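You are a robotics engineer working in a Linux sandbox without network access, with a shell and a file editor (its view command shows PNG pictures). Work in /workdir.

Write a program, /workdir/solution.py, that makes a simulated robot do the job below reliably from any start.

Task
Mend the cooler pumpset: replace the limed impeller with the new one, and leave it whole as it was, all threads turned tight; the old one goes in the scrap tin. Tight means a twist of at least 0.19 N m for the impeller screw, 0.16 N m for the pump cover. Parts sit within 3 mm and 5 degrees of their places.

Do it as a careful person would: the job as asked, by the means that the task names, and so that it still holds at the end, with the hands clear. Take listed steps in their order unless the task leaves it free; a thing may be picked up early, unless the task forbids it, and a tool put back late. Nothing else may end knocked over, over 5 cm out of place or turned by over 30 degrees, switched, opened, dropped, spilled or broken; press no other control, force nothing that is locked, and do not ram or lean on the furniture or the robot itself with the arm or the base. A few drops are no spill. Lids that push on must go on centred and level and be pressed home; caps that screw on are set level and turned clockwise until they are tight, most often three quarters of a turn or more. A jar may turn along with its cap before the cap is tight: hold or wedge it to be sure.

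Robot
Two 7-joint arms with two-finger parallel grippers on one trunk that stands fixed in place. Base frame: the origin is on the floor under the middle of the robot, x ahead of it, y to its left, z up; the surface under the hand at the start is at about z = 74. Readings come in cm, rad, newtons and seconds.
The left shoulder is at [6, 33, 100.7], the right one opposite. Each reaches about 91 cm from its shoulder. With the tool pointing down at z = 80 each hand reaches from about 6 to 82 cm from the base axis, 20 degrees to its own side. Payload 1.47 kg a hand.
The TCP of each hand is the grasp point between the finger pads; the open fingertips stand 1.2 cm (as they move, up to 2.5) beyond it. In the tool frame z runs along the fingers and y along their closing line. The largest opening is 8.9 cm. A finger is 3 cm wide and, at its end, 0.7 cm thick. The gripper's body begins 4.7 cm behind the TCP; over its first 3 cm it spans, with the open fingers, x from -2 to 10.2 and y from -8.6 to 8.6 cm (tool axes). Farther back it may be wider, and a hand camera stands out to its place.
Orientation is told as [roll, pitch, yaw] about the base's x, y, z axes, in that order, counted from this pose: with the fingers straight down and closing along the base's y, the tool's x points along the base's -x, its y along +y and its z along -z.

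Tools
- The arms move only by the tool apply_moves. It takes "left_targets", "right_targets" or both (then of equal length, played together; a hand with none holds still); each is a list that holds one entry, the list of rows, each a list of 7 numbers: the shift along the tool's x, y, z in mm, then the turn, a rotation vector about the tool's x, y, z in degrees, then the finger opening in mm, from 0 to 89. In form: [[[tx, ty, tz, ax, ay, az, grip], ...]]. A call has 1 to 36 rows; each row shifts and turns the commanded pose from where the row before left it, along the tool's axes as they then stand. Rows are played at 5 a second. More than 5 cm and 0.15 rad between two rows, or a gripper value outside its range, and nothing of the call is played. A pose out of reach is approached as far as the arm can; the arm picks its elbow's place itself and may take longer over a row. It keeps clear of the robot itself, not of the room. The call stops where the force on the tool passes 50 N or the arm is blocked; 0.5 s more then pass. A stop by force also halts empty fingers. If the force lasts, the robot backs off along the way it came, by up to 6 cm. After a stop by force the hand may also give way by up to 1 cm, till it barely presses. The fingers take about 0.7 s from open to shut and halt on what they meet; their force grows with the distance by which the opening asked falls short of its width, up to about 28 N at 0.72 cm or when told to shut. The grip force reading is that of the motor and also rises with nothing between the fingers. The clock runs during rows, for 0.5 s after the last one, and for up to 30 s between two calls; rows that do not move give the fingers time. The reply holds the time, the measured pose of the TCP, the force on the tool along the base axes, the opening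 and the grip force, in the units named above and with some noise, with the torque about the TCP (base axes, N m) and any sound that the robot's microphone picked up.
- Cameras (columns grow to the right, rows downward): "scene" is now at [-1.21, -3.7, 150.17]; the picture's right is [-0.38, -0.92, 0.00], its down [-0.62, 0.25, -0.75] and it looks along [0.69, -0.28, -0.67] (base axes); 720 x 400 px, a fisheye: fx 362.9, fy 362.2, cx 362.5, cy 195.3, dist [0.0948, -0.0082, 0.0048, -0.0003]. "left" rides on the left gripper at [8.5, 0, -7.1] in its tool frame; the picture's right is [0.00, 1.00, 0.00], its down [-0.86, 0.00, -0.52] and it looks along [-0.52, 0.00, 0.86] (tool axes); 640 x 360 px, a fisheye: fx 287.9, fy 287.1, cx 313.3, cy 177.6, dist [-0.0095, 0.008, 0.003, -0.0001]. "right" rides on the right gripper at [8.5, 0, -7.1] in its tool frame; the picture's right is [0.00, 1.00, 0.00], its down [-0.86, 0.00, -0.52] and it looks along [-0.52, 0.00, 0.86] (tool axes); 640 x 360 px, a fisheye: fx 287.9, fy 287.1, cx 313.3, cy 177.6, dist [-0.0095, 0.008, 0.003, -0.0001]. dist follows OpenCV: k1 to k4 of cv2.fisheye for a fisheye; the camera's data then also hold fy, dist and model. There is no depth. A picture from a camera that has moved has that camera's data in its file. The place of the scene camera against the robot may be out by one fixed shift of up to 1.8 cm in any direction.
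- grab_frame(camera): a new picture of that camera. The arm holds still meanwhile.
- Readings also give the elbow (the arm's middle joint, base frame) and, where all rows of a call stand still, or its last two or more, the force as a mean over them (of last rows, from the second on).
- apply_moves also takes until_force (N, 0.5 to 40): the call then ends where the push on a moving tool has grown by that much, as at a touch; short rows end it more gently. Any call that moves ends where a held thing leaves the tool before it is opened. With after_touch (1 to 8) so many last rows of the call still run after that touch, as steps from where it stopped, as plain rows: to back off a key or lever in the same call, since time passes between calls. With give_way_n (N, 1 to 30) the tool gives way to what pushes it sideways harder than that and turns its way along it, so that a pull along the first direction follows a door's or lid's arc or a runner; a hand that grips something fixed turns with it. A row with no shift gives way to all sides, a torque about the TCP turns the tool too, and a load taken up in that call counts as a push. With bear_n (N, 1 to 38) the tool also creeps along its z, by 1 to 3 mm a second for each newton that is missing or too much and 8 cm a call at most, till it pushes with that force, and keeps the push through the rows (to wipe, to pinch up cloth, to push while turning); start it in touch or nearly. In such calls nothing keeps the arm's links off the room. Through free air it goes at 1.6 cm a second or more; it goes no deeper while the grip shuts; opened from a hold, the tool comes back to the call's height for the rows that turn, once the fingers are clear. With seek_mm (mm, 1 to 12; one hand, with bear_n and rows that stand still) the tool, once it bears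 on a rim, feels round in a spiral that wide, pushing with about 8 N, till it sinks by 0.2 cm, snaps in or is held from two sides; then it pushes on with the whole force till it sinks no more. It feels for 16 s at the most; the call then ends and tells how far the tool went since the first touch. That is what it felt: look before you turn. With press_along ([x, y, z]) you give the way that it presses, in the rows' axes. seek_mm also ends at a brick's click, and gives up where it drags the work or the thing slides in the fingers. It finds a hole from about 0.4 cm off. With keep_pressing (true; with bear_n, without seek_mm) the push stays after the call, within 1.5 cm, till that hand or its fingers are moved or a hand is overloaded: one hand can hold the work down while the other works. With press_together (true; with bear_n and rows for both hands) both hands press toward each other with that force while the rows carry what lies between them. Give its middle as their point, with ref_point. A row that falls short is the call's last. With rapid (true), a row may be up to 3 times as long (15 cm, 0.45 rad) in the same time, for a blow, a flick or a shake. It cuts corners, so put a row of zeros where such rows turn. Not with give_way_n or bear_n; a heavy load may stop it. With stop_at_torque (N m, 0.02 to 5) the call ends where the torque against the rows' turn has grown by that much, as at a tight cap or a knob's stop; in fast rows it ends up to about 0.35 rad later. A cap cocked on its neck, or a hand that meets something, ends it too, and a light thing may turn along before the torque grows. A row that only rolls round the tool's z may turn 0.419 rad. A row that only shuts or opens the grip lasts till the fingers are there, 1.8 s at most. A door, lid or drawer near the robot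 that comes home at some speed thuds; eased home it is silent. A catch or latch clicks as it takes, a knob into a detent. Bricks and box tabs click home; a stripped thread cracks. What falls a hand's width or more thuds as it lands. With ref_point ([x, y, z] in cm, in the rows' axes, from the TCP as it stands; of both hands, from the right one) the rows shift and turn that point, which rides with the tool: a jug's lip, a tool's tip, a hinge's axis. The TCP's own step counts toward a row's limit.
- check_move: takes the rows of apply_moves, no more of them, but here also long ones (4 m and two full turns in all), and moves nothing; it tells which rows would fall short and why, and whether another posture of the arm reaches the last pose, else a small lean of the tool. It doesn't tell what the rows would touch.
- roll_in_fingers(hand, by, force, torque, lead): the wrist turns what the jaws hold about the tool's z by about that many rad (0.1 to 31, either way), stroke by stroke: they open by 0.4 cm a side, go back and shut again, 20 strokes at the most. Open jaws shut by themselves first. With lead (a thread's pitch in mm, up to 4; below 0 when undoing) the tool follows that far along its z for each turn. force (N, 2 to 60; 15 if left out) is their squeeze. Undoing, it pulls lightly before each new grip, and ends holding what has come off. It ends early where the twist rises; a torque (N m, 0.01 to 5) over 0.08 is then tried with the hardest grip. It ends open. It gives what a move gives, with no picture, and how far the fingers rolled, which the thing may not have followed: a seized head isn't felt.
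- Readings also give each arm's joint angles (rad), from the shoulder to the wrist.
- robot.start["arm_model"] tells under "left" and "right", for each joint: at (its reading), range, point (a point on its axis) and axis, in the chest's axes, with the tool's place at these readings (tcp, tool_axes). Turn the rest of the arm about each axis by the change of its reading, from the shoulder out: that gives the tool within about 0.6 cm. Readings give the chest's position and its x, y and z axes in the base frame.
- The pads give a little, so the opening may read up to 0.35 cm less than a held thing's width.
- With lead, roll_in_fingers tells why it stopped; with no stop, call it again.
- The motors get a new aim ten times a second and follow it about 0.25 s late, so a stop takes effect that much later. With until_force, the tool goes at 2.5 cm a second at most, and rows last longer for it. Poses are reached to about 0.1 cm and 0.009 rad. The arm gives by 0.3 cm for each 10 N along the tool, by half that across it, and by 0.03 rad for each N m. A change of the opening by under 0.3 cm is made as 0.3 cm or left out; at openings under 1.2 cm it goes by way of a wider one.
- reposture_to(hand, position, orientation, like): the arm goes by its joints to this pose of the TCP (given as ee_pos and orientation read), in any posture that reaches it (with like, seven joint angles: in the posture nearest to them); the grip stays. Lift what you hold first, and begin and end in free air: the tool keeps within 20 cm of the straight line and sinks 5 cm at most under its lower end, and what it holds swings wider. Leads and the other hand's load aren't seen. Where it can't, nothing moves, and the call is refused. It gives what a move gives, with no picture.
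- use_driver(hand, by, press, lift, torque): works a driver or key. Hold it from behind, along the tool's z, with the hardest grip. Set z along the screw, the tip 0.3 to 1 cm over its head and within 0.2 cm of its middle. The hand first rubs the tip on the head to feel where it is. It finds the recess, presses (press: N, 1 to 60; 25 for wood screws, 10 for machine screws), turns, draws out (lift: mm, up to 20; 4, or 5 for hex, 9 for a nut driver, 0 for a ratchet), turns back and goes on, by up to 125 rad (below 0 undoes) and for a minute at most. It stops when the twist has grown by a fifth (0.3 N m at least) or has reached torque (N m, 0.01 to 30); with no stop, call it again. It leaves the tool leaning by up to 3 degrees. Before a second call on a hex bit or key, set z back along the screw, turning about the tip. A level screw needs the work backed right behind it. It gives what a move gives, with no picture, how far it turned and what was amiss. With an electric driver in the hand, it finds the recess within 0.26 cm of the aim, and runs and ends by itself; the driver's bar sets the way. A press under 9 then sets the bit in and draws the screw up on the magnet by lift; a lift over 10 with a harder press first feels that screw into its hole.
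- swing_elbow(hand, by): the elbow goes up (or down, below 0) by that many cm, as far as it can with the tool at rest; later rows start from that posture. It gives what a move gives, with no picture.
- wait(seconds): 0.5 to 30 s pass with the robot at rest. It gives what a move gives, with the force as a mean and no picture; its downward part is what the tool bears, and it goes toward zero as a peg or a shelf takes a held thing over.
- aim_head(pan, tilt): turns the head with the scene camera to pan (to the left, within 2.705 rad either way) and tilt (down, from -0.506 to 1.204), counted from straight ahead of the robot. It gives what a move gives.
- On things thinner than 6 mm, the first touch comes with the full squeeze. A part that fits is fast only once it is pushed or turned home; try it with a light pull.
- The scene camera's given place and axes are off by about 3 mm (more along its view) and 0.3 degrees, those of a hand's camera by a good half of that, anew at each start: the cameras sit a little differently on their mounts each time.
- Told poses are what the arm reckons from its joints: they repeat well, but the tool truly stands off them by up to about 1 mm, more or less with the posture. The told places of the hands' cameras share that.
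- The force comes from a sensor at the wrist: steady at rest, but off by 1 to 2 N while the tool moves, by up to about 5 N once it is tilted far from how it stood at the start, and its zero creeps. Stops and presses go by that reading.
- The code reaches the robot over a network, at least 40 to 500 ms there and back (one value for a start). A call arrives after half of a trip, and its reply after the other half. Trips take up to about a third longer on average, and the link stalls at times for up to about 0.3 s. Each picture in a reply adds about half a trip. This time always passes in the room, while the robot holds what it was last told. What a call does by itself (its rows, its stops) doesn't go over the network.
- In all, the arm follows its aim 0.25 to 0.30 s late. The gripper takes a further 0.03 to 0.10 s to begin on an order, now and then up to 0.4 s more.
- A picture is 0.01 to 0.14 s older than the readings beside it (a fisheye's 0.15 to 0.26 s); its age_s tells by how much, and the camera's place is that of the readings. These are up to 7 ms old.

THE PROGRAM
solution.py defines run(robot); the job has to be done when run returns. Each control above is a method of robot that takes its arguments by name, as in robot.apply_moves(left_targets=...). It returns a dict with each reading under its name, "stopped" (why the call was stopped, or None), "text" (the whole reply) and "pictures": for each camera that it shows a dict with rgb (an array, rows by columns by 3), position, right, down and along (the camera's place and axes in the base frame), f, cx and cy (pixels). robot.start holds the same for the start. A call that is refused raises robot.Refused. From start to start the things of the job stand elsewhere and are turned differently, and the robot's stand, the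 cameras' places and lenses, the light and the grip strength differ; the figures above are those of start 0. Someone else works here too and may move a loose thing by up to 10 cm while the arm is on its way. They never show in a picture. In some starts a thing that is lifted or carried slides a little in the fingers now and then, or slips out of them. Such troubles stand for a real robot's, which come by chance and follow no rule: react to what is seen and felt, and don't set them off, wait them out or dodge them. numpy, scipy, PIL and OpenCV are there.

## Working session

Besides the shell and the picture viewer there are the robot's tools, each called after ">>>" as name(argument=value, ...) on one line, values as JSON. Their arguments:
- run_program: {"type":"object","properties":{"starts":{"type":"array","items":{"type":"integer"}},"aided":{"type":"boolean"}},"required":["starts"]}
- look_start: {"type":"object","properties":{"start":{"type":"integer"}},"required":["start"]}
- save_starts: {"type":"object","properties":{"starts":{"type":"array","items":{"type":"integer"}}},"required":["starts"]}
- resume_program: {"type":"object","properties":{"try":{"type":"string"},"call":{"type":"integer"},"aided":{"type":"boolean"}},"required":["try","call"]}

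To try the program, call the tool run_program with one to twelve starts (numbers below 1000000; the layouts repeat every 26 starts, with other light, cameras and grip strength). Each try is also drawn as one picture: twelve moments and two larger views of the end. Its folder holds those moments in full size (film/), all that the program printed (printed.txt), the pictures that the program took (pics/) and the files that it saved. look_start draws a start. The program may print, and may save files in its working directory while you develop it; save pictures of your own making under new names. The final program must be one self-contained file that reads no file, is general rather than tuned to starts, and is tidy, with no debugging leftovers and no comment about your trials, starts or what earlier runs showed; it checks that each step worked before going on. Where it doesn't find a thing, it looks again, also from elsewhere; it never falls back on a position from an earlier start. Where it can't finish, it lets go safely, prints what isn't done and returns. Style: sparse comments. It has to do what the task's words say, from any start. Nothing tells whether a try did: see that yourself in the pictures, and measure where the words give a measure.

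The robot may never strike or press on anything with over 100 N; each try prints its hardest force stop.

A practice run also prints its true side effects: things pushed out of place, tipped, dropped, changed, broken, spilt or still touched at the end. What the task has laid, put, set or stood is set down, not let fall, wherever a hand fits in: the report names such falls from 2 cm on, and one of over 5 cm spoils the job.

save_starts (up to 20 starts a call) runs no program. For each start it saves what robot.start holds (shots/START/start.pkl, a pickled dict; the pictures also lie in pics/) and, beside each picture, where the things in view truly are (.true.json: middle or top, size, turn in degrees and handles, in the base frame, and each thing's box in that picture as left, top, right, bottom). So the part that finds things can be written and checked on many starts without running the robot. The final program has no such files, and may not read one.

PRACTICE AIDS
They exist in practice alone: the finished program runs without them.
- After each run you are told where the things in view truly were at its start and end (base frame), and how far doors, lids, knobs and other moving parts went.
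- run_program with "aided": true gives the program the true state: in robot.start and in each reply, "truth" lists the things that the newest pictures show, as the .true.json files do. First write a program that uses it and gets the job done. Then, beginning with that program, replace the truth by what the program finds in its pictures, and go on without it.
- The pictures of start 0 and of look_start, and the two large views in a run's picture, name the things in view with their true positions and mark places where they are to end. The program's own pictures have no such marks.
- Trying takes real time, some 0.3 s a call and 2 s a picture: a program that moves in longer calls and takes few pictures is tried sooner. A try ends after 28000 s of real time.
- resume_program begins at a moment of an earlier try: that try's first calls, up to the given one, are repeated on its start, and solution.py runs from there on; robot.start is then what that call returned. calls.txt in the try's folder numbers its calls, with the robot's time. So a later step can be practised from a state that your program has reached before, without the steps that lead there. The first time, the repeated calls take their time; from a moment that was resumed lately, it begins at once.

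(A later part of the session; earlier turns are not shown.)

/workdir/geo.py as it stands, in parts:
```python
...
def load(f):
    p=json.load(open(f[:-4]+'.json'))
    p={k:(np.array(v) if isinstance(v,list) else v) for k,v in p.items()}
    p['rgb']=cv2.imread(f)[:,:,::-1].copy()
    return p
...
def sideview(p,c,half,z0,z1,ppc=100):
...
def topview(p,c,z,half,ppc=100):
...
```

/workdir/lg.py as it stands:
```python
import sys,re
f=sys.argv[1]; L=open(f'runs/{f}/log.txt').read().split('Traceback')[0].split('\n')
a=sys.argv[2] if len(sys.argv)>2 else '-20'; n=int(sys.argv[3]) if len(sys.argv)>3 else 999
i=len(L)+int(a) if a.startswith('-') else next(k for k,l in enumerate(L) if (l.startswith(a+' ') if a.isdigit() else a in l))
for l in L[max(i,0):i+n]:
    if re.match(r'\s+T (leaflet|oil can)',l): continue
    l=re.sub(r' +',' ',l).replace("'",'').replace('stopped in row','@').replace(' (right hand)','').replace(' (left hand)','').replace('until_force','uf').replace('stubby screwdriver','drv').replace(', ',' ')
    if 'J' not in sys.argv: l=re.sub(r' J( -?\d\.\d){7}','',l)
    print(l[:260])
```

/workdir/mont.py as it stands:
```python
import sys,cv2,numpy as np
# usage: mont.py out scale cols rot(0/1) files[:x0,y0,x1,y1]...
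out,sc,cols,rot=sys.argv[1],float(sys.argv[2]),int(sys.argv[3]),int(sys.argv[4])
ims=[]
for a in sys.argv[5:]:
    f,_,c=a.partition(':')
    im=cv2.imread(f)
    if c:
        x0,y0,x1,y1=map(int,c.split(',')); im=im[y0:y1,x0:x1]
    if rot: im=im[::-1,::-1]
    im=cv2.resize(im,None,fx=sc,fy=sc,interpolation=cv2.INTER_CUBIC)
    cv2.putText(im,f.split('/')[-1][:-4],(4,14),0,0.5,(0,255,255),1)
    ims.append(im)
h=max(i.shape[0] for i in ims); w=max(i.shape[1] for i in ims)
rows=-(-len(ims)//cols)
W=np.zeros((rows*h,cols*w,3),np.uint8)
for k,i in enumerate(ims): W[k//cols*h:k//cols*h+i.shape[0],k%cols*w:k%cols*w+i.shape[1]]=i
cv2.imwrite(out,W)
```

View /workdir/runs/019_start0/film.png

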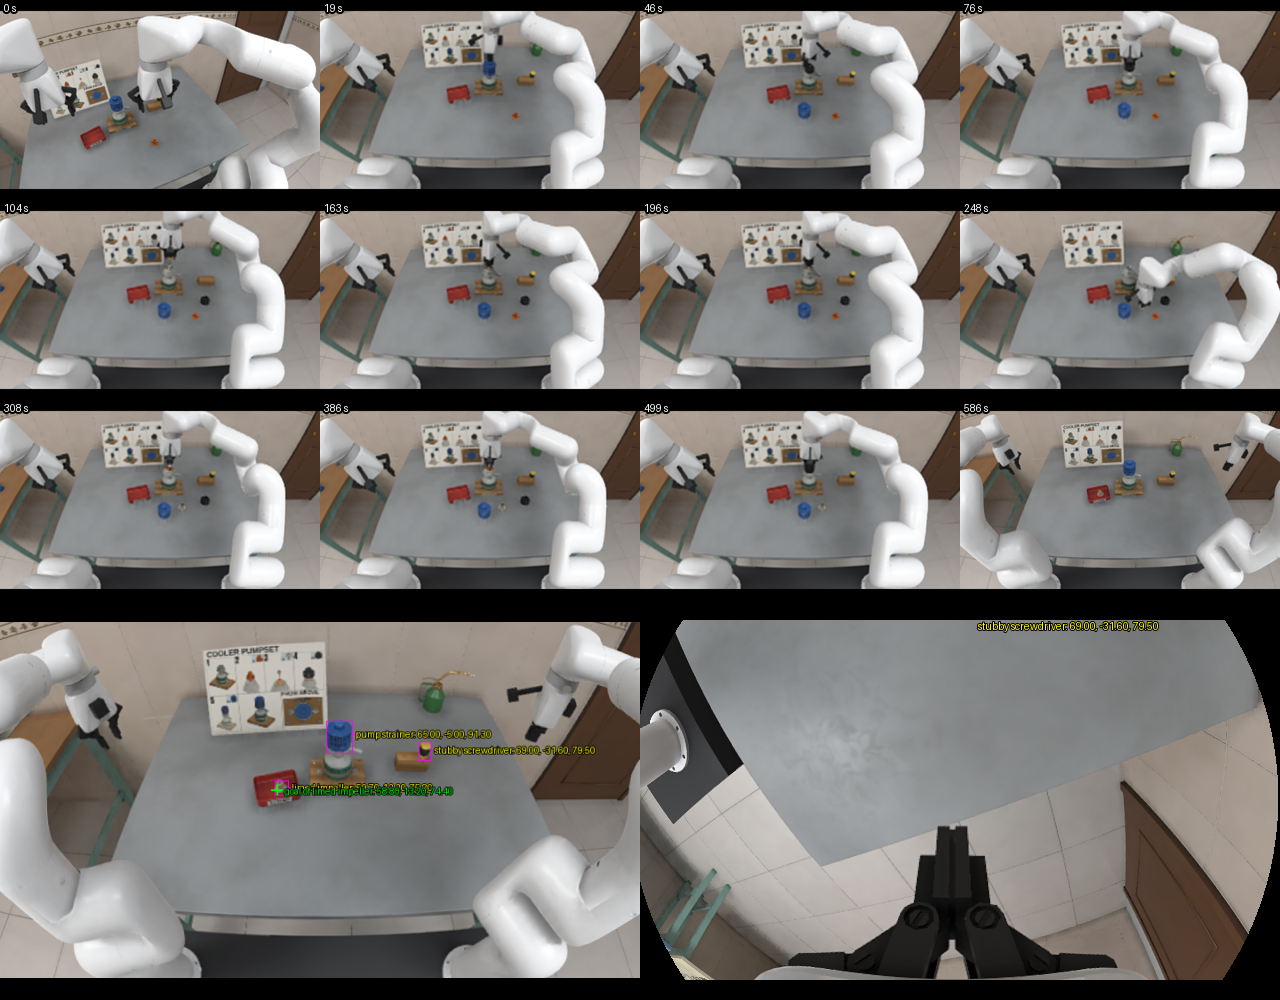

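```bash
cd /workdir && grep -l "left the tool" runs/*/printed.txt runs/*/log.txt 2>/dev/null; for f in runs/018_*/printed.txt; do echo $f $(grep -c . $f) $(grep -E "Trouble:|Error" $f | tail -1 | cut -c1-100); done; python3 lg.py 019_start21 "remove_impeller" 1 >/dev/null; python3 lg.py 019_start21 -22
```

```text
runs/018_start13/printed.txt
runs/018_start21/printed.txt
runs/018_start4/printed.txt
runs/019_start12/log.txt
runs/019_start13/log.txt
runs/019_start23/log.txt
runs/019_start4/log.txt
runs/018_start0/printed.txt 98 <run_path>.Trouble: apply_moves was refused: row 9 steps farther than a row can; nothing moved
runs/018_start10/printed.txt 123 <run_path>.Trouble: the fingers missed the screw
runs/018_start12/printed.txt 120 <run_path>.Trouble: the fingers missed the screw
runs/018_start13/printed.txt 119 <run_path>.Trouble: the right arm did not get where it should
runs/018_start16/printed.txt 133 <run_path>.Trouble: the fingers missed the screw
runs/018_start17/printed.txt 96 <run_path>.Trouble: the fingers missed the screwdriver
runs/018_start19/printed.txt 98 <run_path>.Trouble: apply_moves was refused: row 9 steps farther than a row can; nothing moved
runs/018_start2/printed.txt 131 <run_path>.Trouble: the fingers missed the screw
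runs/018_start21/printed.txt 142 <run_path>.Trouble: the right arm did not get where it should
runs/018_start4/printed.txt 134 <run_path>.Trouble: the left arm did not get where it should
runs/018_start8/printed.txt 120 <run_path>.Trouble: the fingers missed the screw
runs/018_start9/printed.txt 137 <run_path>.Trouble: the fingers missed the screw
71 t226.0 R r9 {uf: 2.0} [64.96 -9.98 94.61] [ 0. 0. 51.3] F [-0.2 0.4 0.9] Tz 0.0 w 1.28 @ 9: TOUCH
72 t227.4 R r2 [64.97 -9.99 94.61] [ 0. -0.1 51.3] F [0.1 0.2 2.4] Tz 0.02 w 0.88 
 >> screw height 0.34
73 t230.7 R r13 [64.99 -9.98 94.67] [-0.1 0. -8.4] F [-0.3 0.6 -0.2] Tz 0.01 w 0.88 
74 t234.9 R r16 [65.03 -10.03 95.05] [ 0. -0.1 51.2] F [-0.3 0.4 0.1] Tz 0.0 w 1.36 
75 t237.4 R r9 {uf: 2.0} [65.03 -10.07 94.65] [ 0. -0.1 51.4] F [-0.4 0.2 1.0] Tz 0.01 w 1.36 @ 9: TOUCH
76 t238.8 R r2 [65.01 -10.02 94.67] [ 0. -0.2 51.4] F [-0.9 1.0 2.4] Tz 0.01 w 0.88 
 >> screw height 0.38
77 t242.1 R r13 [64.99 -10.0 94.74] [ 0.1 -0.2 -8.4] F [-0.7 0.5 0.0] Tz 0.0 w 0.88 
78 t246.2 R r16 [65.0 -10.03 95.1] [ 0. -0.2 51.4] F [-0.3 0.3 0.0] Tz 0.0 w 1.36 
79 t248.8 R r9 {uf: 2.0} [65.0 -10.04 94.74] [ 0. -0.2 51.5] F [-0.5 0.4 0.8] Tz 0.01 w 1.36 @ 9: TOUCH
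80 t250.1 R r2 [65.02 -9.97 94.77] [-0.3 0.1 51.5] F [-0.3 0.5 2.5] Tz 0.01 w 0.88 
 >> screw height 0.47
81 t253.4 R r13 [64.99 -9.99 94.81] [-0.2 0. -8.7] F [0.4 0.7 0.0] Tz 0.01 w 0.88 
82 t254.8 R r3 [64.99 -10.0 95.0] [-0.2 -0.1 -8.7] F [0.0 0.4 0.0] Tz 0.0 w 0.88 
83 t256.1 R r3 {uf: 2.5} [64.99 -10.01 95.36] [-0.2 -0.1 -8.7] F [0.0 0.6 -0.2] Tz 0.0 w 0.88 
84 t258.4 R r8 {uf: 2.0} [65.01 -9.99 94.84] [-0.2 -0.1 -8.7] F [0.0 0.6 -0.1] Tz 0.03 w 0.88 @ 8: TOUCH
85 t259.5 R r1 [65.0 -9.99 94.84] [-0.2 -0.1 -8.7] F [-0.2 0.4 0.0] Tz 0.01 w 3.0 
86 t261.1 R r4 {uf: 4.0} [65.04 -9.99 93.1] [-0.2 -0.1 -8.7] F [-0.2 0.5 0.1] Tz 0.0 w 3.0 
87 t262.2 R r1 [65.04 -9.99 93.08] [-0.2 -0.1 -8.7] F [-0.1 0.5 0.2] Tz 0.01 w 1.88 
88 t264.2 R r14 {uf: 10} [64.68 -9.99 93.67] [ 0.6 0.6 -8.6] F [-16.9 -7.1 10.7] Tz -0.64 w 1.84 @ 7: TOUCH
```

```bash
cd /workdir && for s in 0 8 9 12; do echo == $s; python3 lg.py 019_start$s ">> insert cover" 40 | grep -v "^ T" | awk '/STEP/{exit} {print}' | cut -c1-170; done; ls runs/019_start0/pics
```

```text
== 0
 >> insert cover 0.06
174 t479.3 R r13 {stop_at_torque: 0.2} [64.98 -5.0 93.91] [-0.1 -0.2 55.6] F [-0.4 0.2 -0.7] Tz 0.0 w 2.95 
175 t483.9 R r17 [64.93 -4.97 93.88] [ 0.2 0. -4.7] F [0.4 0.2 -0.5] Tz 0.0 w 2.95 
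176 t487.3 R r13 {stop_at_torque: 0.2} [64.97 -5.04 93.61] [-0.1 -0.2 55.2] F [0.2 0.6 -0.2] Tz 0.03 w 2.95 
177 t491.9 R r17 [64.96 -5.0 93.68] [ 0. 0. -4.5] F [-0.5 2.1 1.0] Tz 0.02 w 2.95 
178 t493.9 R r13 {stop_at_torque: 0.2} [64.94 -5.06 93.55] [ -0.2 0.1 -130.4] F [0.5 2.8 -0.2] Tz -0.13 w 3.0 @ 7: the torque grew by the amount asked
179 t495.6 R r5 [64.93 -5.05 93.54] [ -0.2 0.1 -135.7] F [-0.1 0.6 -0.3] Tz 0.16 w 3.0 
 >> twist [-0.04 -0.01 0.16] 725.76
180 t498.9 R r10 [65.0 -5.01 93.51] [ 0.3 0.2 -4.2] F [0.3 2.0 -0.3] Tz 0.04 w 2.95 
181 t500.1 R r13 {stop_at_torque: 0.2} [64.97 -5.0 93.51] [ 0.3 0.3 -15.6] F [-1.3 1.8 0.0] Tz 0.0 w 3.0 @ 2: the torque grew by the amount asked
182 t501.9 R r6 [64.97 -5.0 93.5] [ 0.4 0.3 -21.5] F [-0.3 0.1 -0.4] Tz 0.2 w 3.0 
 >> twist [0.02 0. 0.2 ] 736.8
183 t504.0 R r5 [64.99 -5.01 93.55] [ 0.4 0.2 -4.9] F [0.3 0.2 -0.5] Tz 0.03 w 2.93 
184 t505.1 R r13 {stop_at_torque: 0.2} [65.03 -5.02 93.52] [ 0.3 0.2 -15.4] F [-0.1 0.6 -0.2] Tz -0.04 w 3.0 @ 2: the torque grew by the amount asked
185 t506.7 R r5 [65.03 -5.02 93.52] [ 0.4 0.1 -20.9] F [0.0 0.0 -0.5] Tz 0.22 w 3.0 
 >> twist [ 0.02 -0.01 0.22] 747.51
186 t508.9 R r5 [65.01 -5.01 93.56] [ 0.4 0.1 -4.5] F [-0.1 -0.6 -0.5] Tz 0.02 w 2.93 
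187 t509.9 R r13 {stop_at_torque: 0.2} [64.92 -4.99 93.55] [ 0.3 0.2 -8.7] F [-2.3 0.2 0.2] Tz -0.03 w 2.88 @ 2: the torque grew by the amount asked
188 t511.6 R r5 [64.92 -4.98 93.55] [ 0.2 0.2 -14. ] F [-3.8 -1.4 -0.1] Tz 0.3 w 2.88 
 >> twist [-0.03 -0.02 0.3 ] 751.64
189 t513.0 R r1 [64.92 -4.98 93.55] [ 0.2 0.2 -14. ] F [-0.1 0.4 -0.6] Tz 0.0 w 4.52 
190 t515.1 R r4 [64.98 -5.03 95.92] [ 0.3 0.2 -14.5] F [0.0 0.1 -0.8] Tz -0.01 w 0.0 
191 t517.9 R r15 {uf: 2.0} [64.98 -5.0 94.95] [ 0.3 0.2 -14.5] F [-0.2 0.0 -0.1] Tz 0.0 w 0.0 @ 11: TOUCH
192 t518.8 R r1 [64.98 -5.01 95.55] [ 0.3 0.2 -14.5] F [-0.1 0.1 -0.7] Tz 0.0 w 0.0 
 >> top cover 0.0
== 8
 >> insert cover -0.06
180 t517.5 R r13 {stop_at_torque: 0.2} [64.95 -4.98 93.79] [ 0. -0.1 55.4] F [-1.1 1.3 -0.9] Tz 0.02 w 2.95 
181 t522.7 R r17 [64.96 -4.96 93.8] [ 0. -0.1 -4.5] F [-1.0 0.8 -0.4] Tz 0.0 w 2.95 
182 t526.1 R r13 {stop_at_torque: 0.2} [64.97 -4.99 93.57] [ 0.1 0. 55.1] F [-1.1 1.4 -0.3] Tz 0.0 w 2.95 
183 t530.9 R r17 [64.96 -5.0 93.56] [ 0.1 0.1 -4.3] F [-0.6 0.8 -0.5] Tz 0.02 w 2.95 
184 t532.9 R r13 {stop_at_torque: 0.2} [64.95 -5.0 93.46] [ 0.1 0. -120.4] F [-0.7 1.7 -0.2] Tz -0.15 w 2.88 @ 7: the torque grew by the amount asked
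185 t534.7 R r5 [64.95 -5.0 93.45] [ 0.1 0. -125.6] F [-0.7 1.1 -0.4] Tz 0.23 w 2.88 
 >> twist [-0.12 -0.14 0.23] 716.17
186 t538.3 R r10 [64.98 -5.0 93.47] [ 0.1 -0.1 -4.5] F [-0.6 2.3 -0.2] Tz 0.0 w 2.92 
187 t539.3 R r13 {stop_at_torque: 0.2} [64.97 -5.0 93.47] [ 0. -0.1 -7.7] F [-1.2 1.7 -0.6] Tz -0.28 w 2.88 @ 2: the torque grew by the amount asked
188 t541.2 R r5 [64.97 -5.0 93.46] [ -0.1 -0.1 -12.9] F [-0.8 1.0 -0.5] Tz 0.27 w 2.88 
 >> twist [-0.14 -0.15 0.27] 719.28
189 t542.6 R r1 [64.98 -5.0 93.47] [ -0.1 -0.1 -13.3] F [-0.9 1.1 -0.4] Tz 0.0 w 4.51 
190 t544.8 R r4 [64.98 -5.0 95.85] [ 0. -0.1 -13.3] F [-0.9 1.1 -0.3] Tz 0.0 w 0.0 
191 t547.7 R r15 {uf: 2.0} [64.99 -4.98 94.95] [ -0.1 -0.1 -13.3] F [-1.1 1.0 0.1] Tz 0.0 w 0.0 @ 11: TOUCH
192 t548.9 R r1 [64.96 -4.97 95.54] [ 0. -0.2 -13.3] F [-1.0 1.0 -0.4] Tz 0.01 w 0.0 
 >> top cover 0.02
== 9
 >> insert cover -0.17
173 t475.0 R r13 {stop_at_torque: 0.2} [64.95 0.08 93.85] [-0.1 0. 59.2] F [-0.4 0.3 -0.4] Tz 0.04 w 3.01 
174 t480.1 R r17 [64.98 0.12 94.04] [-0.1 -0.2 -0.5] F [0.0 0.2 -0.2] Tz -0.01 w 3.01 
175 t483.3 R r13 {stop_at_torque: 0.2} [64.97 0.12 93.8] [-0.2 -0.1 59.2] F [0.5 0.1 2.0] Tz -0.02 w 3.01 
176 t488.0 R r17 [64.96 0.12 93.78] [ 0. -0.1 -0.8] F [0.6 0.4 0.3] Tz -0.03 w 3.01 
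177 t489.9 R r13 {stop_at_torque: 0.2} [64.98 0.12 93.66] [ 0.2 0.1 -118.4] F [-0.4 -0.1 0.6] Tz -0.18 w 2.88 @ 7: the torque grew by the amount asked
178 t491.5 R r5 [64.98 0.12 93.65] [ 0.2 0.1 -123.7] F [0.2 0.2 0.1] Tz 0.2 w 2.88 
 >> twist [-0.05 -0.01 0.2 ] 717.89
179 t494.7 R r10 [65.04 0.12 93.73] [ 0.1 -0.2 -0.6] F [0.1 -1.2 1.2] Tz 0.0 w 2.91 
180 t495.6 R r13 {stop_at_torque: 0.2} [65.0 0.12 93.69] [ 0.1 -0.1 -7.5] F [-0.6 -0.5 0.6] Tz -0.07 w 2.88 @ 2: the torque grew by the amount asked
181 t497.2 R r5 [65.0 0.12 93.69] [ 0. 0. -12.6] F [-3.2 -1.7 0.4] Tz 0.28 w 2.88 
 >> twist [-0.02 -0.04 0.28] 724.72
182 t498.3 R r1 [65.0 0.12 93.69] [ 0. 0. -13.1] F [-0.1 -0.1 0.1] Tz -0.01 w 4.51 
183 t500.5 R r4 [64.98 0.11 96.07] [ 0. 0. -13.1] F [-0.1 -0.3 0.1] Tz -0.01 w 0.0 
184 t503.2 R r15 {uf: 2.0} [65.04 0.11 95.09] [ 0. 0. -13.1] F [0.0 0.0 0.5] Tz -0.01 w 0.0 @ 11: TOUCH
185 t504.0 R r1 [65.02 0.1 95.68] [ 0.1 0. -13.1] F [-0.1 0.1 0.0] Tz -0.01 w 0.0 
 >> top cover 0.0
== 12
 >> insert cover 0.03
175 t476.9 R r13 {stop_at_torque: 0.2} [65.01 -4.95 93.89] [ 0. 0. 55.5] F [0.3 0.6 -0.3] Tz 0.01 w 2.96 
176 t481.4 R r17 [64.92 -4.98 93.89] [ 0.1 -0.1 -4.3] F [-1.6 0.7 0.3] Tz 0.03 w 2.96 
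177 t484.6 R r13 {stop_at_torque: 0.2} [64.95 -5.05 93.63] [ 0. -0.1 55.2] F [-0.1 0.8 0.7] Tz 0.0 w 2.96 
178 t489.3 R r17 [64.97 -5.01 93.54] [ 0.2 0. -4.2] F [0.8 2.1 0.3] Tz 0.03 w 2.96 
179 t491.2 R r13 {stop_at_torque: 0.2} [65.0 -4.99 93.45] [ -0.2 0.1 -133.3] F [0.8 1.7 0.5] Tz -0.19 w 2.91 @ 7: the torque grew by the amount asked
180 t492.8 R r5 [65.02 -4.96 93.45] [ -0.1 0.2 -138.1] F [1.7 1.1 0.1] Tz 0.56 w 2.91 
 >> twist [-0.06 0.01 0.56] 728.79
181 t493.8 R r1 [64.98 -5.0 93.42] [ -0.1 0.2 -139.1] F [0.1 0.3 0.0] Tz -0.01 w 4.51 
182 t495.9 R r4 [64.97 -5.03 95.83] [ -0.1 0.2 -139.1] F [0.2 0.2 0.1] Tz 0.0 w 0.0 
183 t498.6 R r15 {uf: 2.0} [64.99 -5.05 94.93] [ -0.1 0.1 -139.1] F [0.0 0.0 0.9] Tz 0.0 w 0.0 @ 11: TOUCH
184 t499.3 R r1 [64.97 -5.05 95.6] [ -0.1 0.2 -139.1] F [0.2 0.0 -0.2] Tz 0.0 w 0.0 
 >> top cover -0.02
000_left.json
000_left.png
000_right.json
000_right.png
000_scene.json
000_scene.png
005_scene.json
005_scene.png
006_left.json
006_left.png
007_right.json
007_right.png
011_right.json
011_right.png
050_right.json
050_right.png
116_right.json
116_right.png
118_right.json
118_right.png
134_right.json
134_right.png
186_right.json
186_right.png
202_right.json
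202_right.png
232_right.json
232_right.png
250_left.json
250_left.png
255_left.json
255_left.png
260_left.json
260_left.png
```

```bash
cd /workdir && python3 mont.py v/m.png 1 2 0 runs/019_start0/pics/011_right.png runs/019_start0/pics/050_right.png runs/019_start0/pics/116_right.png runs/019_start0/pics/134_right.png runs/019_start0/pics/202_right.png runs/019_start0/pics/255_left.png; python3 lg.py 019_start17 "STEP loosen" 32 | cut -c1-200
```

```text
 >> STEP loosen_screw
 >> plan screwdriver 0.01 Pose(p=array([ 73.84 -41.94 81.95]) yaw=np.float64(-180.0) tilt=array([ 0. -0. 0.]))
39 t91.3 R r15 [73.88 -41.98 87.94] [ -0.1 0.1 -179.9] F [0.1 -0.1 0.0] Tz 0.01 w 5.39 
40 grab_frame {camera: right}
 >> sight screwdriver [ 73.71 -42.06 74.76] 0.85
 >> flats 1.17 0.09
41 t92.5 R r2 [73.75 -42.1 84.4] [ -0.2 -0.3 -179. ] F [-0.1 -0.1 0.3] Tz 0.0 w 5.39 
42 t94.1 R r5 {uf: 5.0} [73.77 -42.11 81.9] [ -0.1 -0.3 -179. ] F [-0.1 0.1 0.0] Tz 0.01 w 5.39 
43 t95.9 R r1 [73.72 -42.13 81.92] [ -0.1 0.2 -179.1] F [0.2 -0.2 0.1] Tz 0.0 w 3.12 
 T drv [74.0 -41.7 79.6] tilt 82 yaw 90.0 rel [ 0.28 -0.42 2.32]
44 t99.2 R r8 [73.86 -42.21 82.02] [ 0.3 -0.1 -88.7] F [3.2 -1.0 0.5] Tz -0.01 w 3.37 
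 T drv [74.0 -41.6 79.5] tilt 83 yaw 72.0 rel [0.61 0.14 2.52]
45 t101.0 R r6 [73.81 -42.12 87.22] [ 0.2 0. -88.7] F [0.0 0.2 -0.8] Tz 0.0 w 3.37 
 T drv [73.9 -41.6 84.8] tilt 83 yaw 73.0 rel [0.52 0.09 2.42]
46 t105.4 R r19 [69.88 -14.95 99.99] [ 0.2 -0.6 -14.4] F [-0.1 0.1 -0.6] Tz 0.0 w 3.37 
 T drv [69.4 -14.7 97.6] tilt 84 yaw 146.0 rel [0.55 0.12 2.38]
47 t106.4 R r2 [69.88 -14.95 99.98] [ 0.2 -0.6 -14.4] F [-0.1 0.1 -0.7] Tz 0.0 w 3.37 
 T drv [69.4 -14.7 97.5] tilt 84 yaw 146.0 rel [0.55 0.12 2.47]
48 t161.5 R use_driver {by: -2.44 press: 10 lift: 4} [68.93 -15.31 99.2] [ -0.9 -2.7 -18. ] F [-0.3 0.0 -0.7] Tz 0.0 w 3.37 turned: -2.426
 T drv [68.5 -15.1 96.7] tilt 86 yaw 147.0 rel [0.59 0.1 2.47]
 >> tip [-0.76 -0.54 1.38]
49 t165.8 R r18 [73.92 -42.09 88.46] [ 0. -0.3 -88.6] F [-0.2 -0.1 -1.0] Tz 0.0 w 3.32 
 T drv [73.9 -41.3 86.3] tilt 82 yaw 85.0 rel [ 0.8 -0. 2.16]
50 t167.0 R r3 [73.92 -42.18 87.19] [ 0. 0.2 -88.6] F [-0.2 -0.1 -0.7] Tz 0.0 w 3.32 
 T drv [73.9 -41.4 85.0] tilt 82 yaw 85.0 rel [ 0.77 -0. 2.19]
51 t168.9 R r20 {uf: 6.0} [73.97 -42.13 86.04] [ 0. 0.2 -88.6] F [-0.6 0.0 0.4] Tz 0.0 w 3.32 @ 7: TOUCH
 T drv [74.0 -41.3 83.8] tilt 82 yaw 85.0 rel [0.82 0.05 2.24]
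52 t170.2 R r16 {uf: 6.0} [73.97 -42.14 86.04] [ 0. 0.2 -88.6] F [-0.4 0.1 0.5] Tz 0.0 w 3.32 @ 3: TOUCH
 >> holster 4.09
53 t177.6 R r3 {bear_n: 5 seek_mm: 4} [73.97 -42.44 81.75] [ 0.4 -0.5 -89.2] F [-0.2 0.3 0.0] Tz 0.0 w 3.32 @ 3: it sank and bears again or is held from two sides the right tool went since the first t
 T drv [74.0 -41.7 79.5] tilt 82 yaw 80.0 rel [0.76 0.02 2.24]
```

View /workdir/v/m.png

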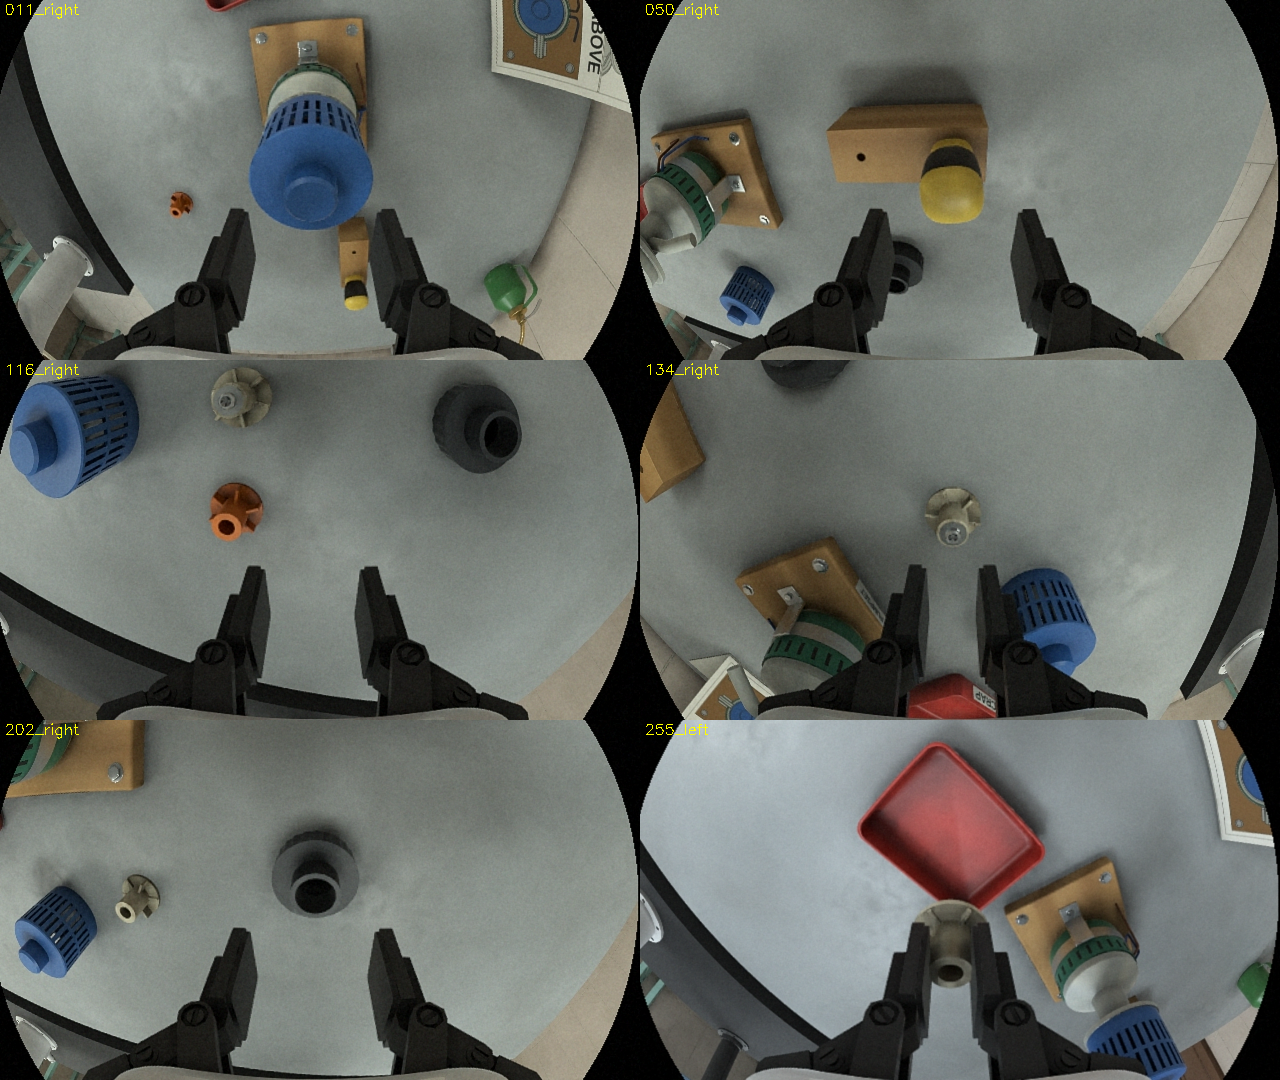

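```bash
cd /workdir && for s in 4 13 21; do echo == $s; grep -E "STEP|left the tool" runs/018_start$s/printed.txt | tail -2 | cut -c1-260; grep -A4 "left the tool" runs/018_start$s/printed.txt | tail -4 | cut -c1-160; done; python3 mont.py v/m.png 1 2 0 $(ls runs/019_start4/pics/*_left.png | tail -1) $(ls runs/019_start4/pics/*_scene.png | tail -1) $(ls runs/019_start13/pics/*_right.png | tail -1) $(ls runs/019_start23/pics/*_right.png | tail -1); cat shots/0/pics/000_scene.true.json | head -c 2500
```

```text
== 4
   >> STEP remove_impeller
68 t208.1 L r13  [64.96, 4.86, 95.0] [   0.1   -0.1 -175.5] F [-1.0, -1.2, 2.3] Tz 0.01 w 0.0 J 3.0 -1.0 -1.9 1.1 -1.0 1.6 0.9 stopped in row 8 (left hand): the held thing left the tool
Traceback (most recent call last):
  File "solution.py", line 833, in run
    _run(_Spy(robot))
    ~~~~^^^^^^^^^^^^^
== 13
   >> STEP remove_impeller
57 t171.5 R r13  [65.05, -10.05, 94.94] [  0.3   0.  -48. ] F [0.2, 0.2, 1.2] Tz 0.01 w 0.0 J -0.2 0.8 0.9 1.3 -0.6 1.4 -1.6 stopped in row 12 (right hand): the held thing left the tool
Traceback (most recent call last):
  File "solution.py", line 833, in run
    _run(_Spy(robot))
    ~~~~^^^^^^^^^^^^^
== 21
   >> STEP remove_impeller
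73 t253.3 R r13  [65.04, -10.02, 95.09] [   0.1   -0.1 -111.3] F [0.0, 0.2, 1.9] Tz 0.0 w 0.0 J -0.0 0.7 0.6 1.3 -0.4 1.3 -0.6 stopped in row 9 (right hand): the held thing left the tool
Traceback (most recent call last):
  File "solution.py", line 833, in run
    _run(_Spy(robot))
    ~~~~^^^^^^^^^^^^^
{"time_s": 0.0, "things": [{"name": "new impeller", "centre": [43.8, -19.0, 75.4], "size": [3.7, 3.7, 2.8], "yaw": -116.0, "tilt": 0, "foot_top_z": [74.0, 76.8], "box": [340, 288, 356, 303]}, {"name": "pump cover", "centre": [65.0, -5.0, 90.6], "size": [5.6, 5.6, 3.8], "yaw": -90.0, "tilt": 0, "foot_top_z": [88.7, 92.5]}, {"name": "pump strainer", "centre": [65.0, -5.0, 91.3], "size": [6.9, 6.9, 7.6], "yaw": -90.0, "tilt": 0, "foot_top_z": [87.5, 95.1], "box": [246, 191, 278, 227]}, {"name": "kpump scrap", "top": [58.8, 13.2, 74.4], "size": [12.4, 9.4], "yaw": -75.0}]}
```

View /workdir/v/m.png

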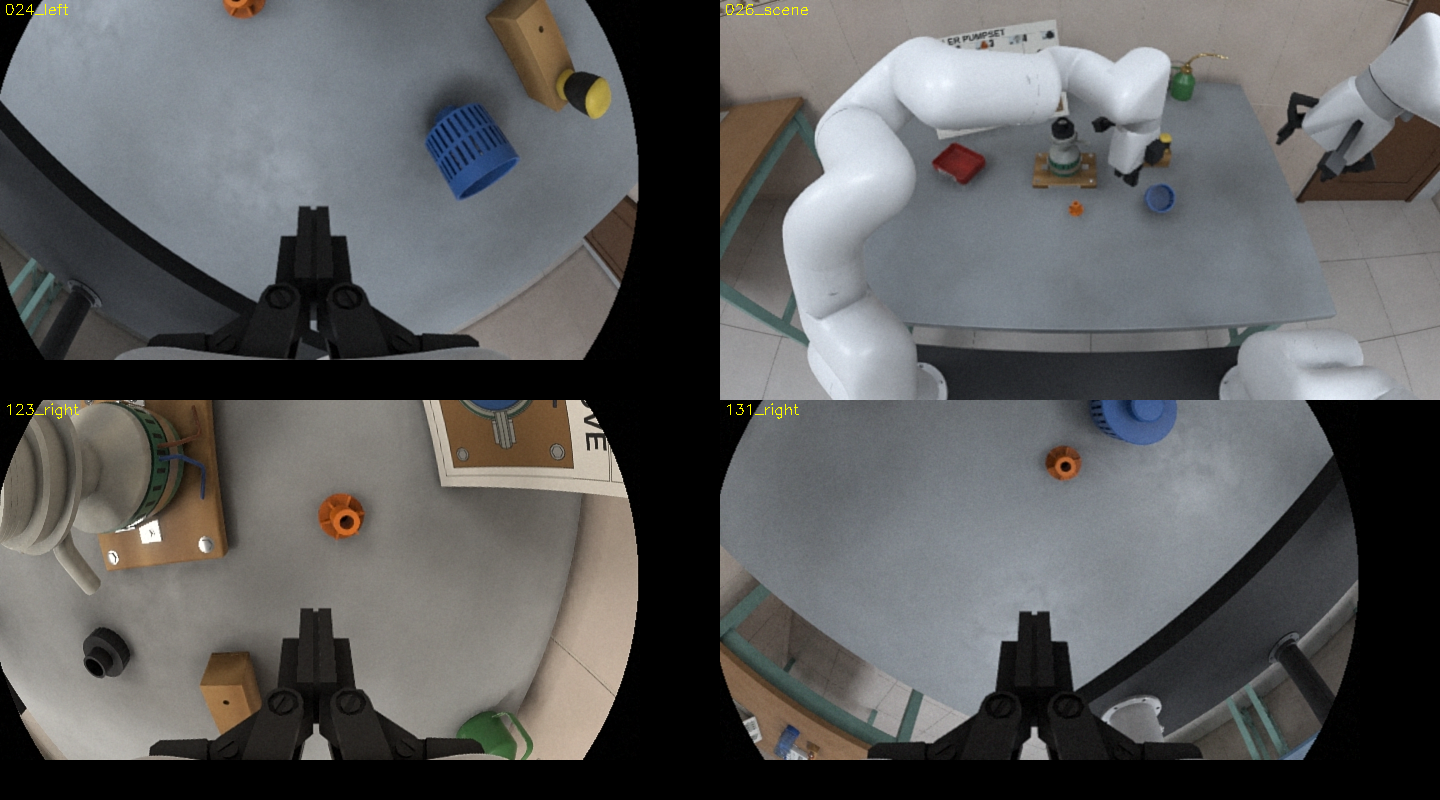

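```bash
cd /workdir && for s in 0 8 9 12; do echo == $s; python3 lg.py 019_start$s ">> insert cover" 60 | awk '/STEP/{exit} {print}' | grep -E "T pump cover|twist|torque grew" | cut -c1-110; done; python3 lg.py 019_start0 "STEP tighten" 24 | cut -c1-220; python3 lg.py 019_start16 45 10 | cut -c1-220; python3 mont.py v/m.png 3 3 0 runs/019_start4/pics/024_left.png:520,40,640,140 runs/019_start0/pics/050_right.png:250,120,370,240 runs/019_start0/pics/134_right.png:260,110,370,210 runs/019_start0/pics/116_right.png:180,100,300,200 runs/019_start13/pics/123_right.png:0,10,160,170
```

```text
== 0
 T pump cover [65.0 -5.0 91.0] tilt 0 yaw 152.0 rel [-0. -0.01 2.91]
 T pump cover [65.0 -5.0 90.7] tilt 0 yaw -147.0 rel [-0.04 0. 2.91]
178 t493.9 R r13 {stop_at_torque: 0.2} [64.94 -5.06 93.55] [ -0.2 0.1 -130.4] F [0.5 2.8 -0.2] Tz -0.13 w 3.0 
 T pump cover [65.0 -5.0 90.6] tilt 0 yaw 111.0 rel [0.08 0.02 2.95]
 >> twist [-0.04 -0.01 0.16] 725.76
181 t500.1 R r13 {stop_at_torque: 0.2} [64.97 -5.0 93.51] [ 0.3 0.3 -15.6] F [-1.3 1.8 0.0] Tz 0.0 w 3.0 @ 2: 
 >> twist [0.02 0. 0.2 ] 736.8
184 t505.1 R r13 {stop_at_torque: 0.2} [65.03 -5.02 93.52] [ 0.3 0.2 -15.4] F [-0.1 0.6 -0.2] Tz -0.04 w 3.0 @
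 >> twist [ 0.02 -0.01 0.22] 747.51
187 t509.9 R r13 {stop_at_torque: 0.2} [64.92 -4.99 93.55] [ 0.3 0.2 -8.7] F [-2.3 0.2 0.2] Tz -0.03 w 2.88 @ 
 >> twist [-0.03 -0.02 0.3 ] 751.64
== 8
 T pump cover [65.0 -5.0 91.0] tilt 0 yaw 152.0 rel [-0.01 -0.05 2.79]
 T pump cover [65.0 -5.0 90.7] tilt 0 yaw -148.0 rel [-0.01 -0.04 2.87]
184 t532.9 R r13 {stop_at_torque: 0.2} [64.95 -5.0 93.46] [ 0.1 0. -120.4] F [-0.7 1.7 -0.2] Tz -0.15 w 2.88 @
 T pump cover [65.0 -5.0 90.6] tilt 0 yaw 105.0 rel [0.03 0.04 2.86]
 >> twist [-0.12 -0.14 0.23] 716.17
187 t539.3 R r13 {stop_at_torque: 0.2} [64.97 -5.0 93.47] [ 0. -0.1 -7.7] F [-1.2 1.7 -0.6] Tz -0.28 w 2.88 @ 
 >> twist [-0.14 -0.15 0.27] 719.28
== 9
 T pump cover [65.0 0.0 91.0] tilt 0 yaw 151.0 rel [ 0.04 -0.08 2.85]
 T pump cover [65.0 0.0 90.7] tilt 0 yaw -150.0 rel [ 0.09 -0.07 3.1 ]
177 t489.9 R r13 {stop_at_torque: 0.2} [64.98 0.12 93.66] [ 0.2 0.1 -118.4] F [-0.4 -0.1 0.6] Tz -0.18 w 2.88 
 T pump cover [65.0 0.0 90.6] tilt 0 yaw 106.0 rel [-0.1 0.06 3.06]
 >> twist [-0.05 -0.01 0.2 ] 717.89
180 t495.6 R r13 {stop_at_torque: 0.2} [65.0 0.12 93.69] [ 0.1 -0.1 -7.5] F [-0.6 -0.5 0.6] Tz -0.07 w 2.88 @ 
 >> twist [-0.02 -0.04 0.28] 724.72
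== 12
 T pump cover [65.0 -5.0 91.0] tilt 0 yaw 152.0 rel [ 0.05 -0.02 2.89]
 T pump cover [65.0 -5.0 90.7] tilt 0 yaw -148.0 rel [-0.06 -0.01 2.93]
179 t491.2 R r13 {stop_at_torque: 0.2} [65.0 -4.99 93.45] [ -0.2 0.1 -133.3] F [0.8 1.7 0.5] Tz -0.19 w 2.91 @
 T pump cover [65.0 -5.0 90.6] tilt 0 yaw 93.0 rel [-0.01 0.02 2.85]
 >> twist [-0.06 0.01 0.56] 728.79
 >> STEP tighten_screw
 >> plan screwdriver 0.0 Pose(p=array([ 68.91 -31.88 81.95]) yaw=np.float64(-179.49372140911083) tilt=array([ 0. -0. 0.]))
150 t408.9 R r15 [68.92 -31.88 87.99] [ -0.1 0.2 -179.7] F [-0.1 0.7 -0.4] Tz 0.0 w 5.47 
151 grab_frame {camera: right}
 >> sight screwdriver [ 68.9 -31.92 74.76] 0.86
 >> flats -0.2 0.07
152 t410.3 R r2 [68.97 -31.94 84.49] [ -0.1 0.2 179.8] F [0.0 0.7 -0.2] Tz 0.0 w 5.47 
153 t412.2 R r6 {uf: 5.0} [68.95 -31.93 81.96] [ -0.1 0.1 179.9] F [0.1 0.5 -0.3] Tz 0.0 w 5.47 
154 t413.5 R r1 [68.96 -31.95 82.0] [ -0.1 0.2 179.8] F [0.1 0.4 0.0] Tz 0.0 w 3.12 
155 t416.6 R r8 [68.98 -31.96 81.98] [ 0.2 -0.2 -90. ] F [-0.2 0.5 -0.2] Tz 0.0 w 3.4 
 T drv [69.0 -31.7 79.5] tilt 83 yaw 90.0 rel [0.27 0.01 2.48]
156 t418.5 R r6 [69.05 -31.94 87.19] [ -0.3 -0.2 -90. ] F [0.0 0.4 -1.1] Tz 0.0 w 3.4 
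 T drv [69.0 -31.6 84.8] tilt 83 yaw 94.0 rel [ 0.35 -0.04 2.39]
157 t423.0 R r19 [64.99 -4.98 100.01] [ 0.1 -0.1 -4.7] F [0.0 0.4 -1.1] Tz 0.0 w 3.4 
 T drv [64.7 -5.0 97.6] tilt 83 yaw 176.0 rel [ 0.29 -0.05 2.41]
158 t424.1 R r2 [64.99 -4.99 99.99] [ 0. -0.1 -4.8] F [0.2 0.4 -1.1] Tz 0.0 w 3.4 
159 t443.5 R use_driver {by: 12.57 press: 10 lift: 4 torque: 0.38} [64.98 -5.07 99.13] [ 1. 0.7 -65.3] F [0.6 0.2 0.1] Tz 0.0 w 3.4 the twist has grown turned: 0.611 stopped: the twist has grown
 T drv [64.9 -4.8 96.7] tilt 82 yaw 109.0 rel [ 0.25 -0. 2.43]
 >> tip [0.08 0.06 1.33]
160 t447.1 R r15 [68.89 -31.92 88.41] [ -0.1 0. -90.3] F [0.1 0.2 -0.9] Tz 0.0 w 3.4 
 T drv [68.9 -31.6 86.0] tilt 83 yaw 91.0 rel [0.32 0.01 2.41]
161 t448.4 R r3 [68.9 -31.97 87.13] [ -0.1 0. -90.3] F [0.0 0.1 -1.2] Tz 0.0 w 3.4 
 T drv [68.9 -31.7 84.7] tilt 83 yaw 91.0 rel [0.27 0. 2.43]
162 t451.4 R r20 {uf: 6.0} [68.98 -31.95 84.55] [ 0. -0.1 -90.3] F [1.2 0.0 -1.5] Tz -0.01 w 3.4 @ 12: TOUCH
45 t123.3 R r20 [64.29 4.6 100.02] [ 3.3 -5.9 2.7] F [-0.1 0.1 -0.4] Tz -0.01 w 3.45 
 T drv [64.2 4.9 97.6] tilt 88 yaw 105.0 rel [0.32 0.16 2.41]
46 t124.6 R r2 [64.31 4.57 99.95] [ 3.3 -5.3 2.7] F [-0.3 -0.3 -0.6] Tz 0.0 w 3.45 
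 T drv [64.2 4.8 97.5] tilt 88 yaw 111.0 rel [0.33 0.1 2.44]
47 t174.6 R use_driver {by: -2.44 press: 10 lift: 4} [64.68 5.66 97.75] [ -7.5 1.9 132.5] F [-0.4 0.5 -0.2] Tz -0.01 w 3.36 the bit has slid off the head turned: 0.0 stopped: the bit has slid off the head
 T drv [64.9 5.7 95.5] tilt 84 yaw -6.0 rel [0.04 0.11 2.26]
 >> tip [0.51 1.08 0.02]
48 t179.9 R r22 [68.85 -22.02 88.4] [ 0. -0.1 -90.2] F [-0.2 0.6 -0.3] Tz 0.0 w 3.31 
 T drv [68.8 -21.8 86.4] tilt 84 yaw 84.0 rel [ 0.22 -0.05 2. ]
49 t181.4 R r3 [68.91 -21.95 87.09] [ 0. -0.1 -89.6] F [-0.3 0.5 -0.6] Tz -0.01 w 3.31 
```

View /workdir/v/m.png

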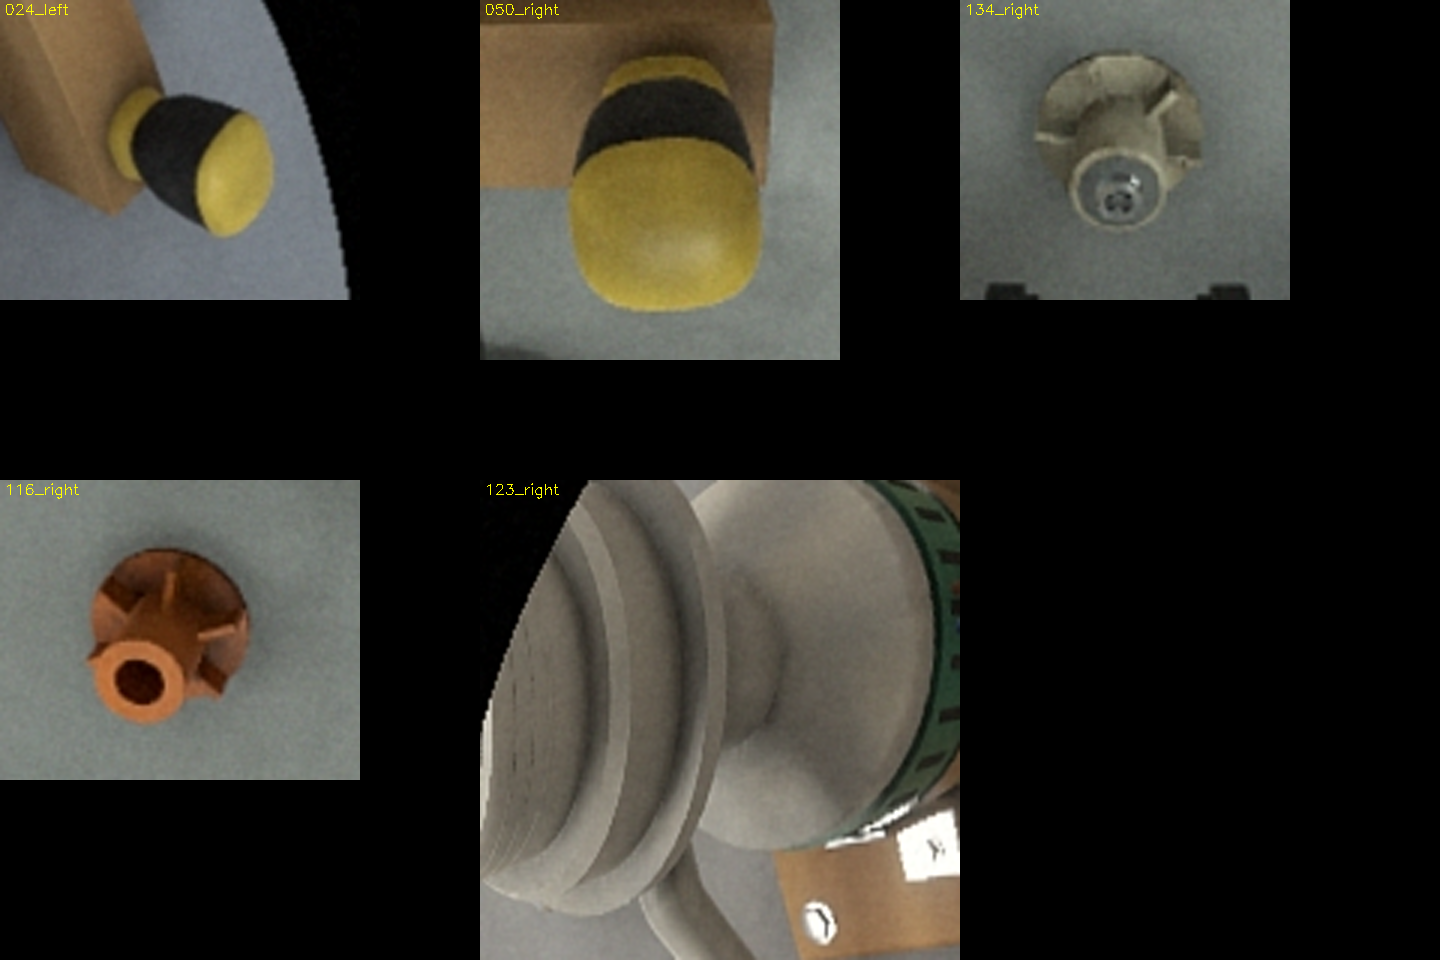

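```bash
cd /workdir && cat geo.py | head -60; cat runs/019_start0/pics/011_right.json
```

```text
import numpy as np, cv2, json
def load(f):
    p=json.load(open(f[:-4]+'.json'))
    p={k:(np.array(v) if isinstance(v,list) else v) for k,v in p.items()}
    p['rgb']=cv2.imread(f)[:,:,::-1].copy()
    return p
def project(p,X):
    X=np.asarray(X,float)-p['position']
    x,y,z=X@p['right'],X@p['down'],X@p['along']
    r=np.hypot(x,y)+1e-12; t=np.arctan2(r,z); k=p['dist']; t2=t*t
    d=t*(1+t2*(k[0]+t2*(k[1]+t2*(k[2]+t2*k[3]))))
    return np.stack([p['cx']+p['f']*d*x/r,p['cy']+p['fy']*d*y/r],-1)
def rays(p,uv):
    uv=np.asarray(uv,float)
    x=(uv[...,0]-p['cx'])/p['f']; y=(uv[...,1]-p['cy'])/p['fy']
    d=np.hypot(x,y)+1e-12; t=d.copy(); k=p['dist']
    for _ in range(8):
        t2=t*t; t=d/(1+t2*(k[0]+t2*(k[1]+t2*(k[2]+t2*k[3]))))
    s=np.sin(t)/d
    return (s*x)[...,None]*p['right']+(s*y)[...,None]*p['down']+np.cos(t)[...,None]*p['along']
def onz(p,uv,z):
    r=rays(p,uv); return p['position']+r*((z-p['position'][2])/r[...,2])[...,None]
def sideview(p,c,half,z0,z1,ppc=100):
    # picture resampled on the vertical plane through c facing the camera
    d=np.array(c[:2])-p['position'][:2]; d/=np.linalg.norm(d); s=np.array([d[1],-d[0],0])
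    u=np.arange(-half,half,1/ppc); z=np.arange(z1,z0,-1/ppc)
    U,Z=np.meshgrid(u,z); X=np.array([c[0],c[1],0])+U[...,None]*s+Z[...,None]*np.array([0,0,1.])
    uv=project(p,X).astype(np.float32)
    im=cv2.remap(p['rgb'][:,:,::-1].copy(),uv[...,0],uv[...,1],cv2.INTER_CUBIC)
    for zz in np.arange(np.ceil(z0*2)/2,z1,0.5):
        y=int(round((z1-zz)*ppc)); 
        cv2.line(im,(0,y),(25 if zz%1==0 else 12,y),(0,0,255),1); cv2.line(im,(im.shape[1]//2-4,y),(im.shape[1]//2+4,y),(0,0,255),1)
        if zz%1==0: cv2.putText(im,'%g'%zz,(28,y+4),0,0.45,(0,0,255),1)
    for uu in np.arange(-int(half),half,0.5):
        x=int(round((uu+half)*ppc)); cv2.line(im,(x,0),(x,20 if uu%1==0 else 10),(0,0,255),1)
    return im
def topview(p,c,z,half,ppc=100):
    u=np.arange(-half,half,1/ppc); U,V=np.meshgrid(u,u)
    X=np.stack([c[0]-V,c[1]-U,np.full_like(U,z)],-1)
    uv=project(p,X).astype(np.float32)
    im=cv2.remap(p['rgb'][:,:,::-1].copy(),uv[...,0],uv[...,1],cv2.INTER_CUBIC)
    m=int(half*ppc)
    for uu in np.arange(-int(half),half,0.5):
        x=int(round((uu+half)*ppc)); l=5 if uu%1==0 else 2
        cv2.line(im,(x,m-l),(x,m+l),(0,0,255),1); cv2.line(im,(m-l,x),(m+l,x),(0,0,255),1)
    return im
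{"position": [65.86, 3.29, 106.39], "right": [0.9962, -0.0867, -0.0018], "down": [-0.0731, -0.8504, 0.5211], "along": [-0.0468, -0.519, -0.8535], "f": 287.9, "cx": 313.3, "cy": 177.6, "fy": 287.1, "dist": [-0.0095, 0.008, 0.003, -0.0001], "model": "fisheye", "age_s": 0.207}
```

```bash
cd /workdir && python3 -c "
from geo import *
a=topview(load('runs/019_start0/pics/011_right.png'),(65,-5),76.2,12,25)
b=topview(load('runs/019_start0/pics/050_right.png'),(65,-5),76.2,12,25)
c=topview(load('runs/019_start0/pics/050_right.png'),(69,-29),79,8,37.5)
d=sideview(load('runs/019_start4/pics/024_left.png'),(69,-22),3,78.5,84.5,100)
cv2.imwrite('v/m.png',np.vstack([np.hstack([a,b]),np.hstack([c,d])]))
"
```

```text
(no output)
```

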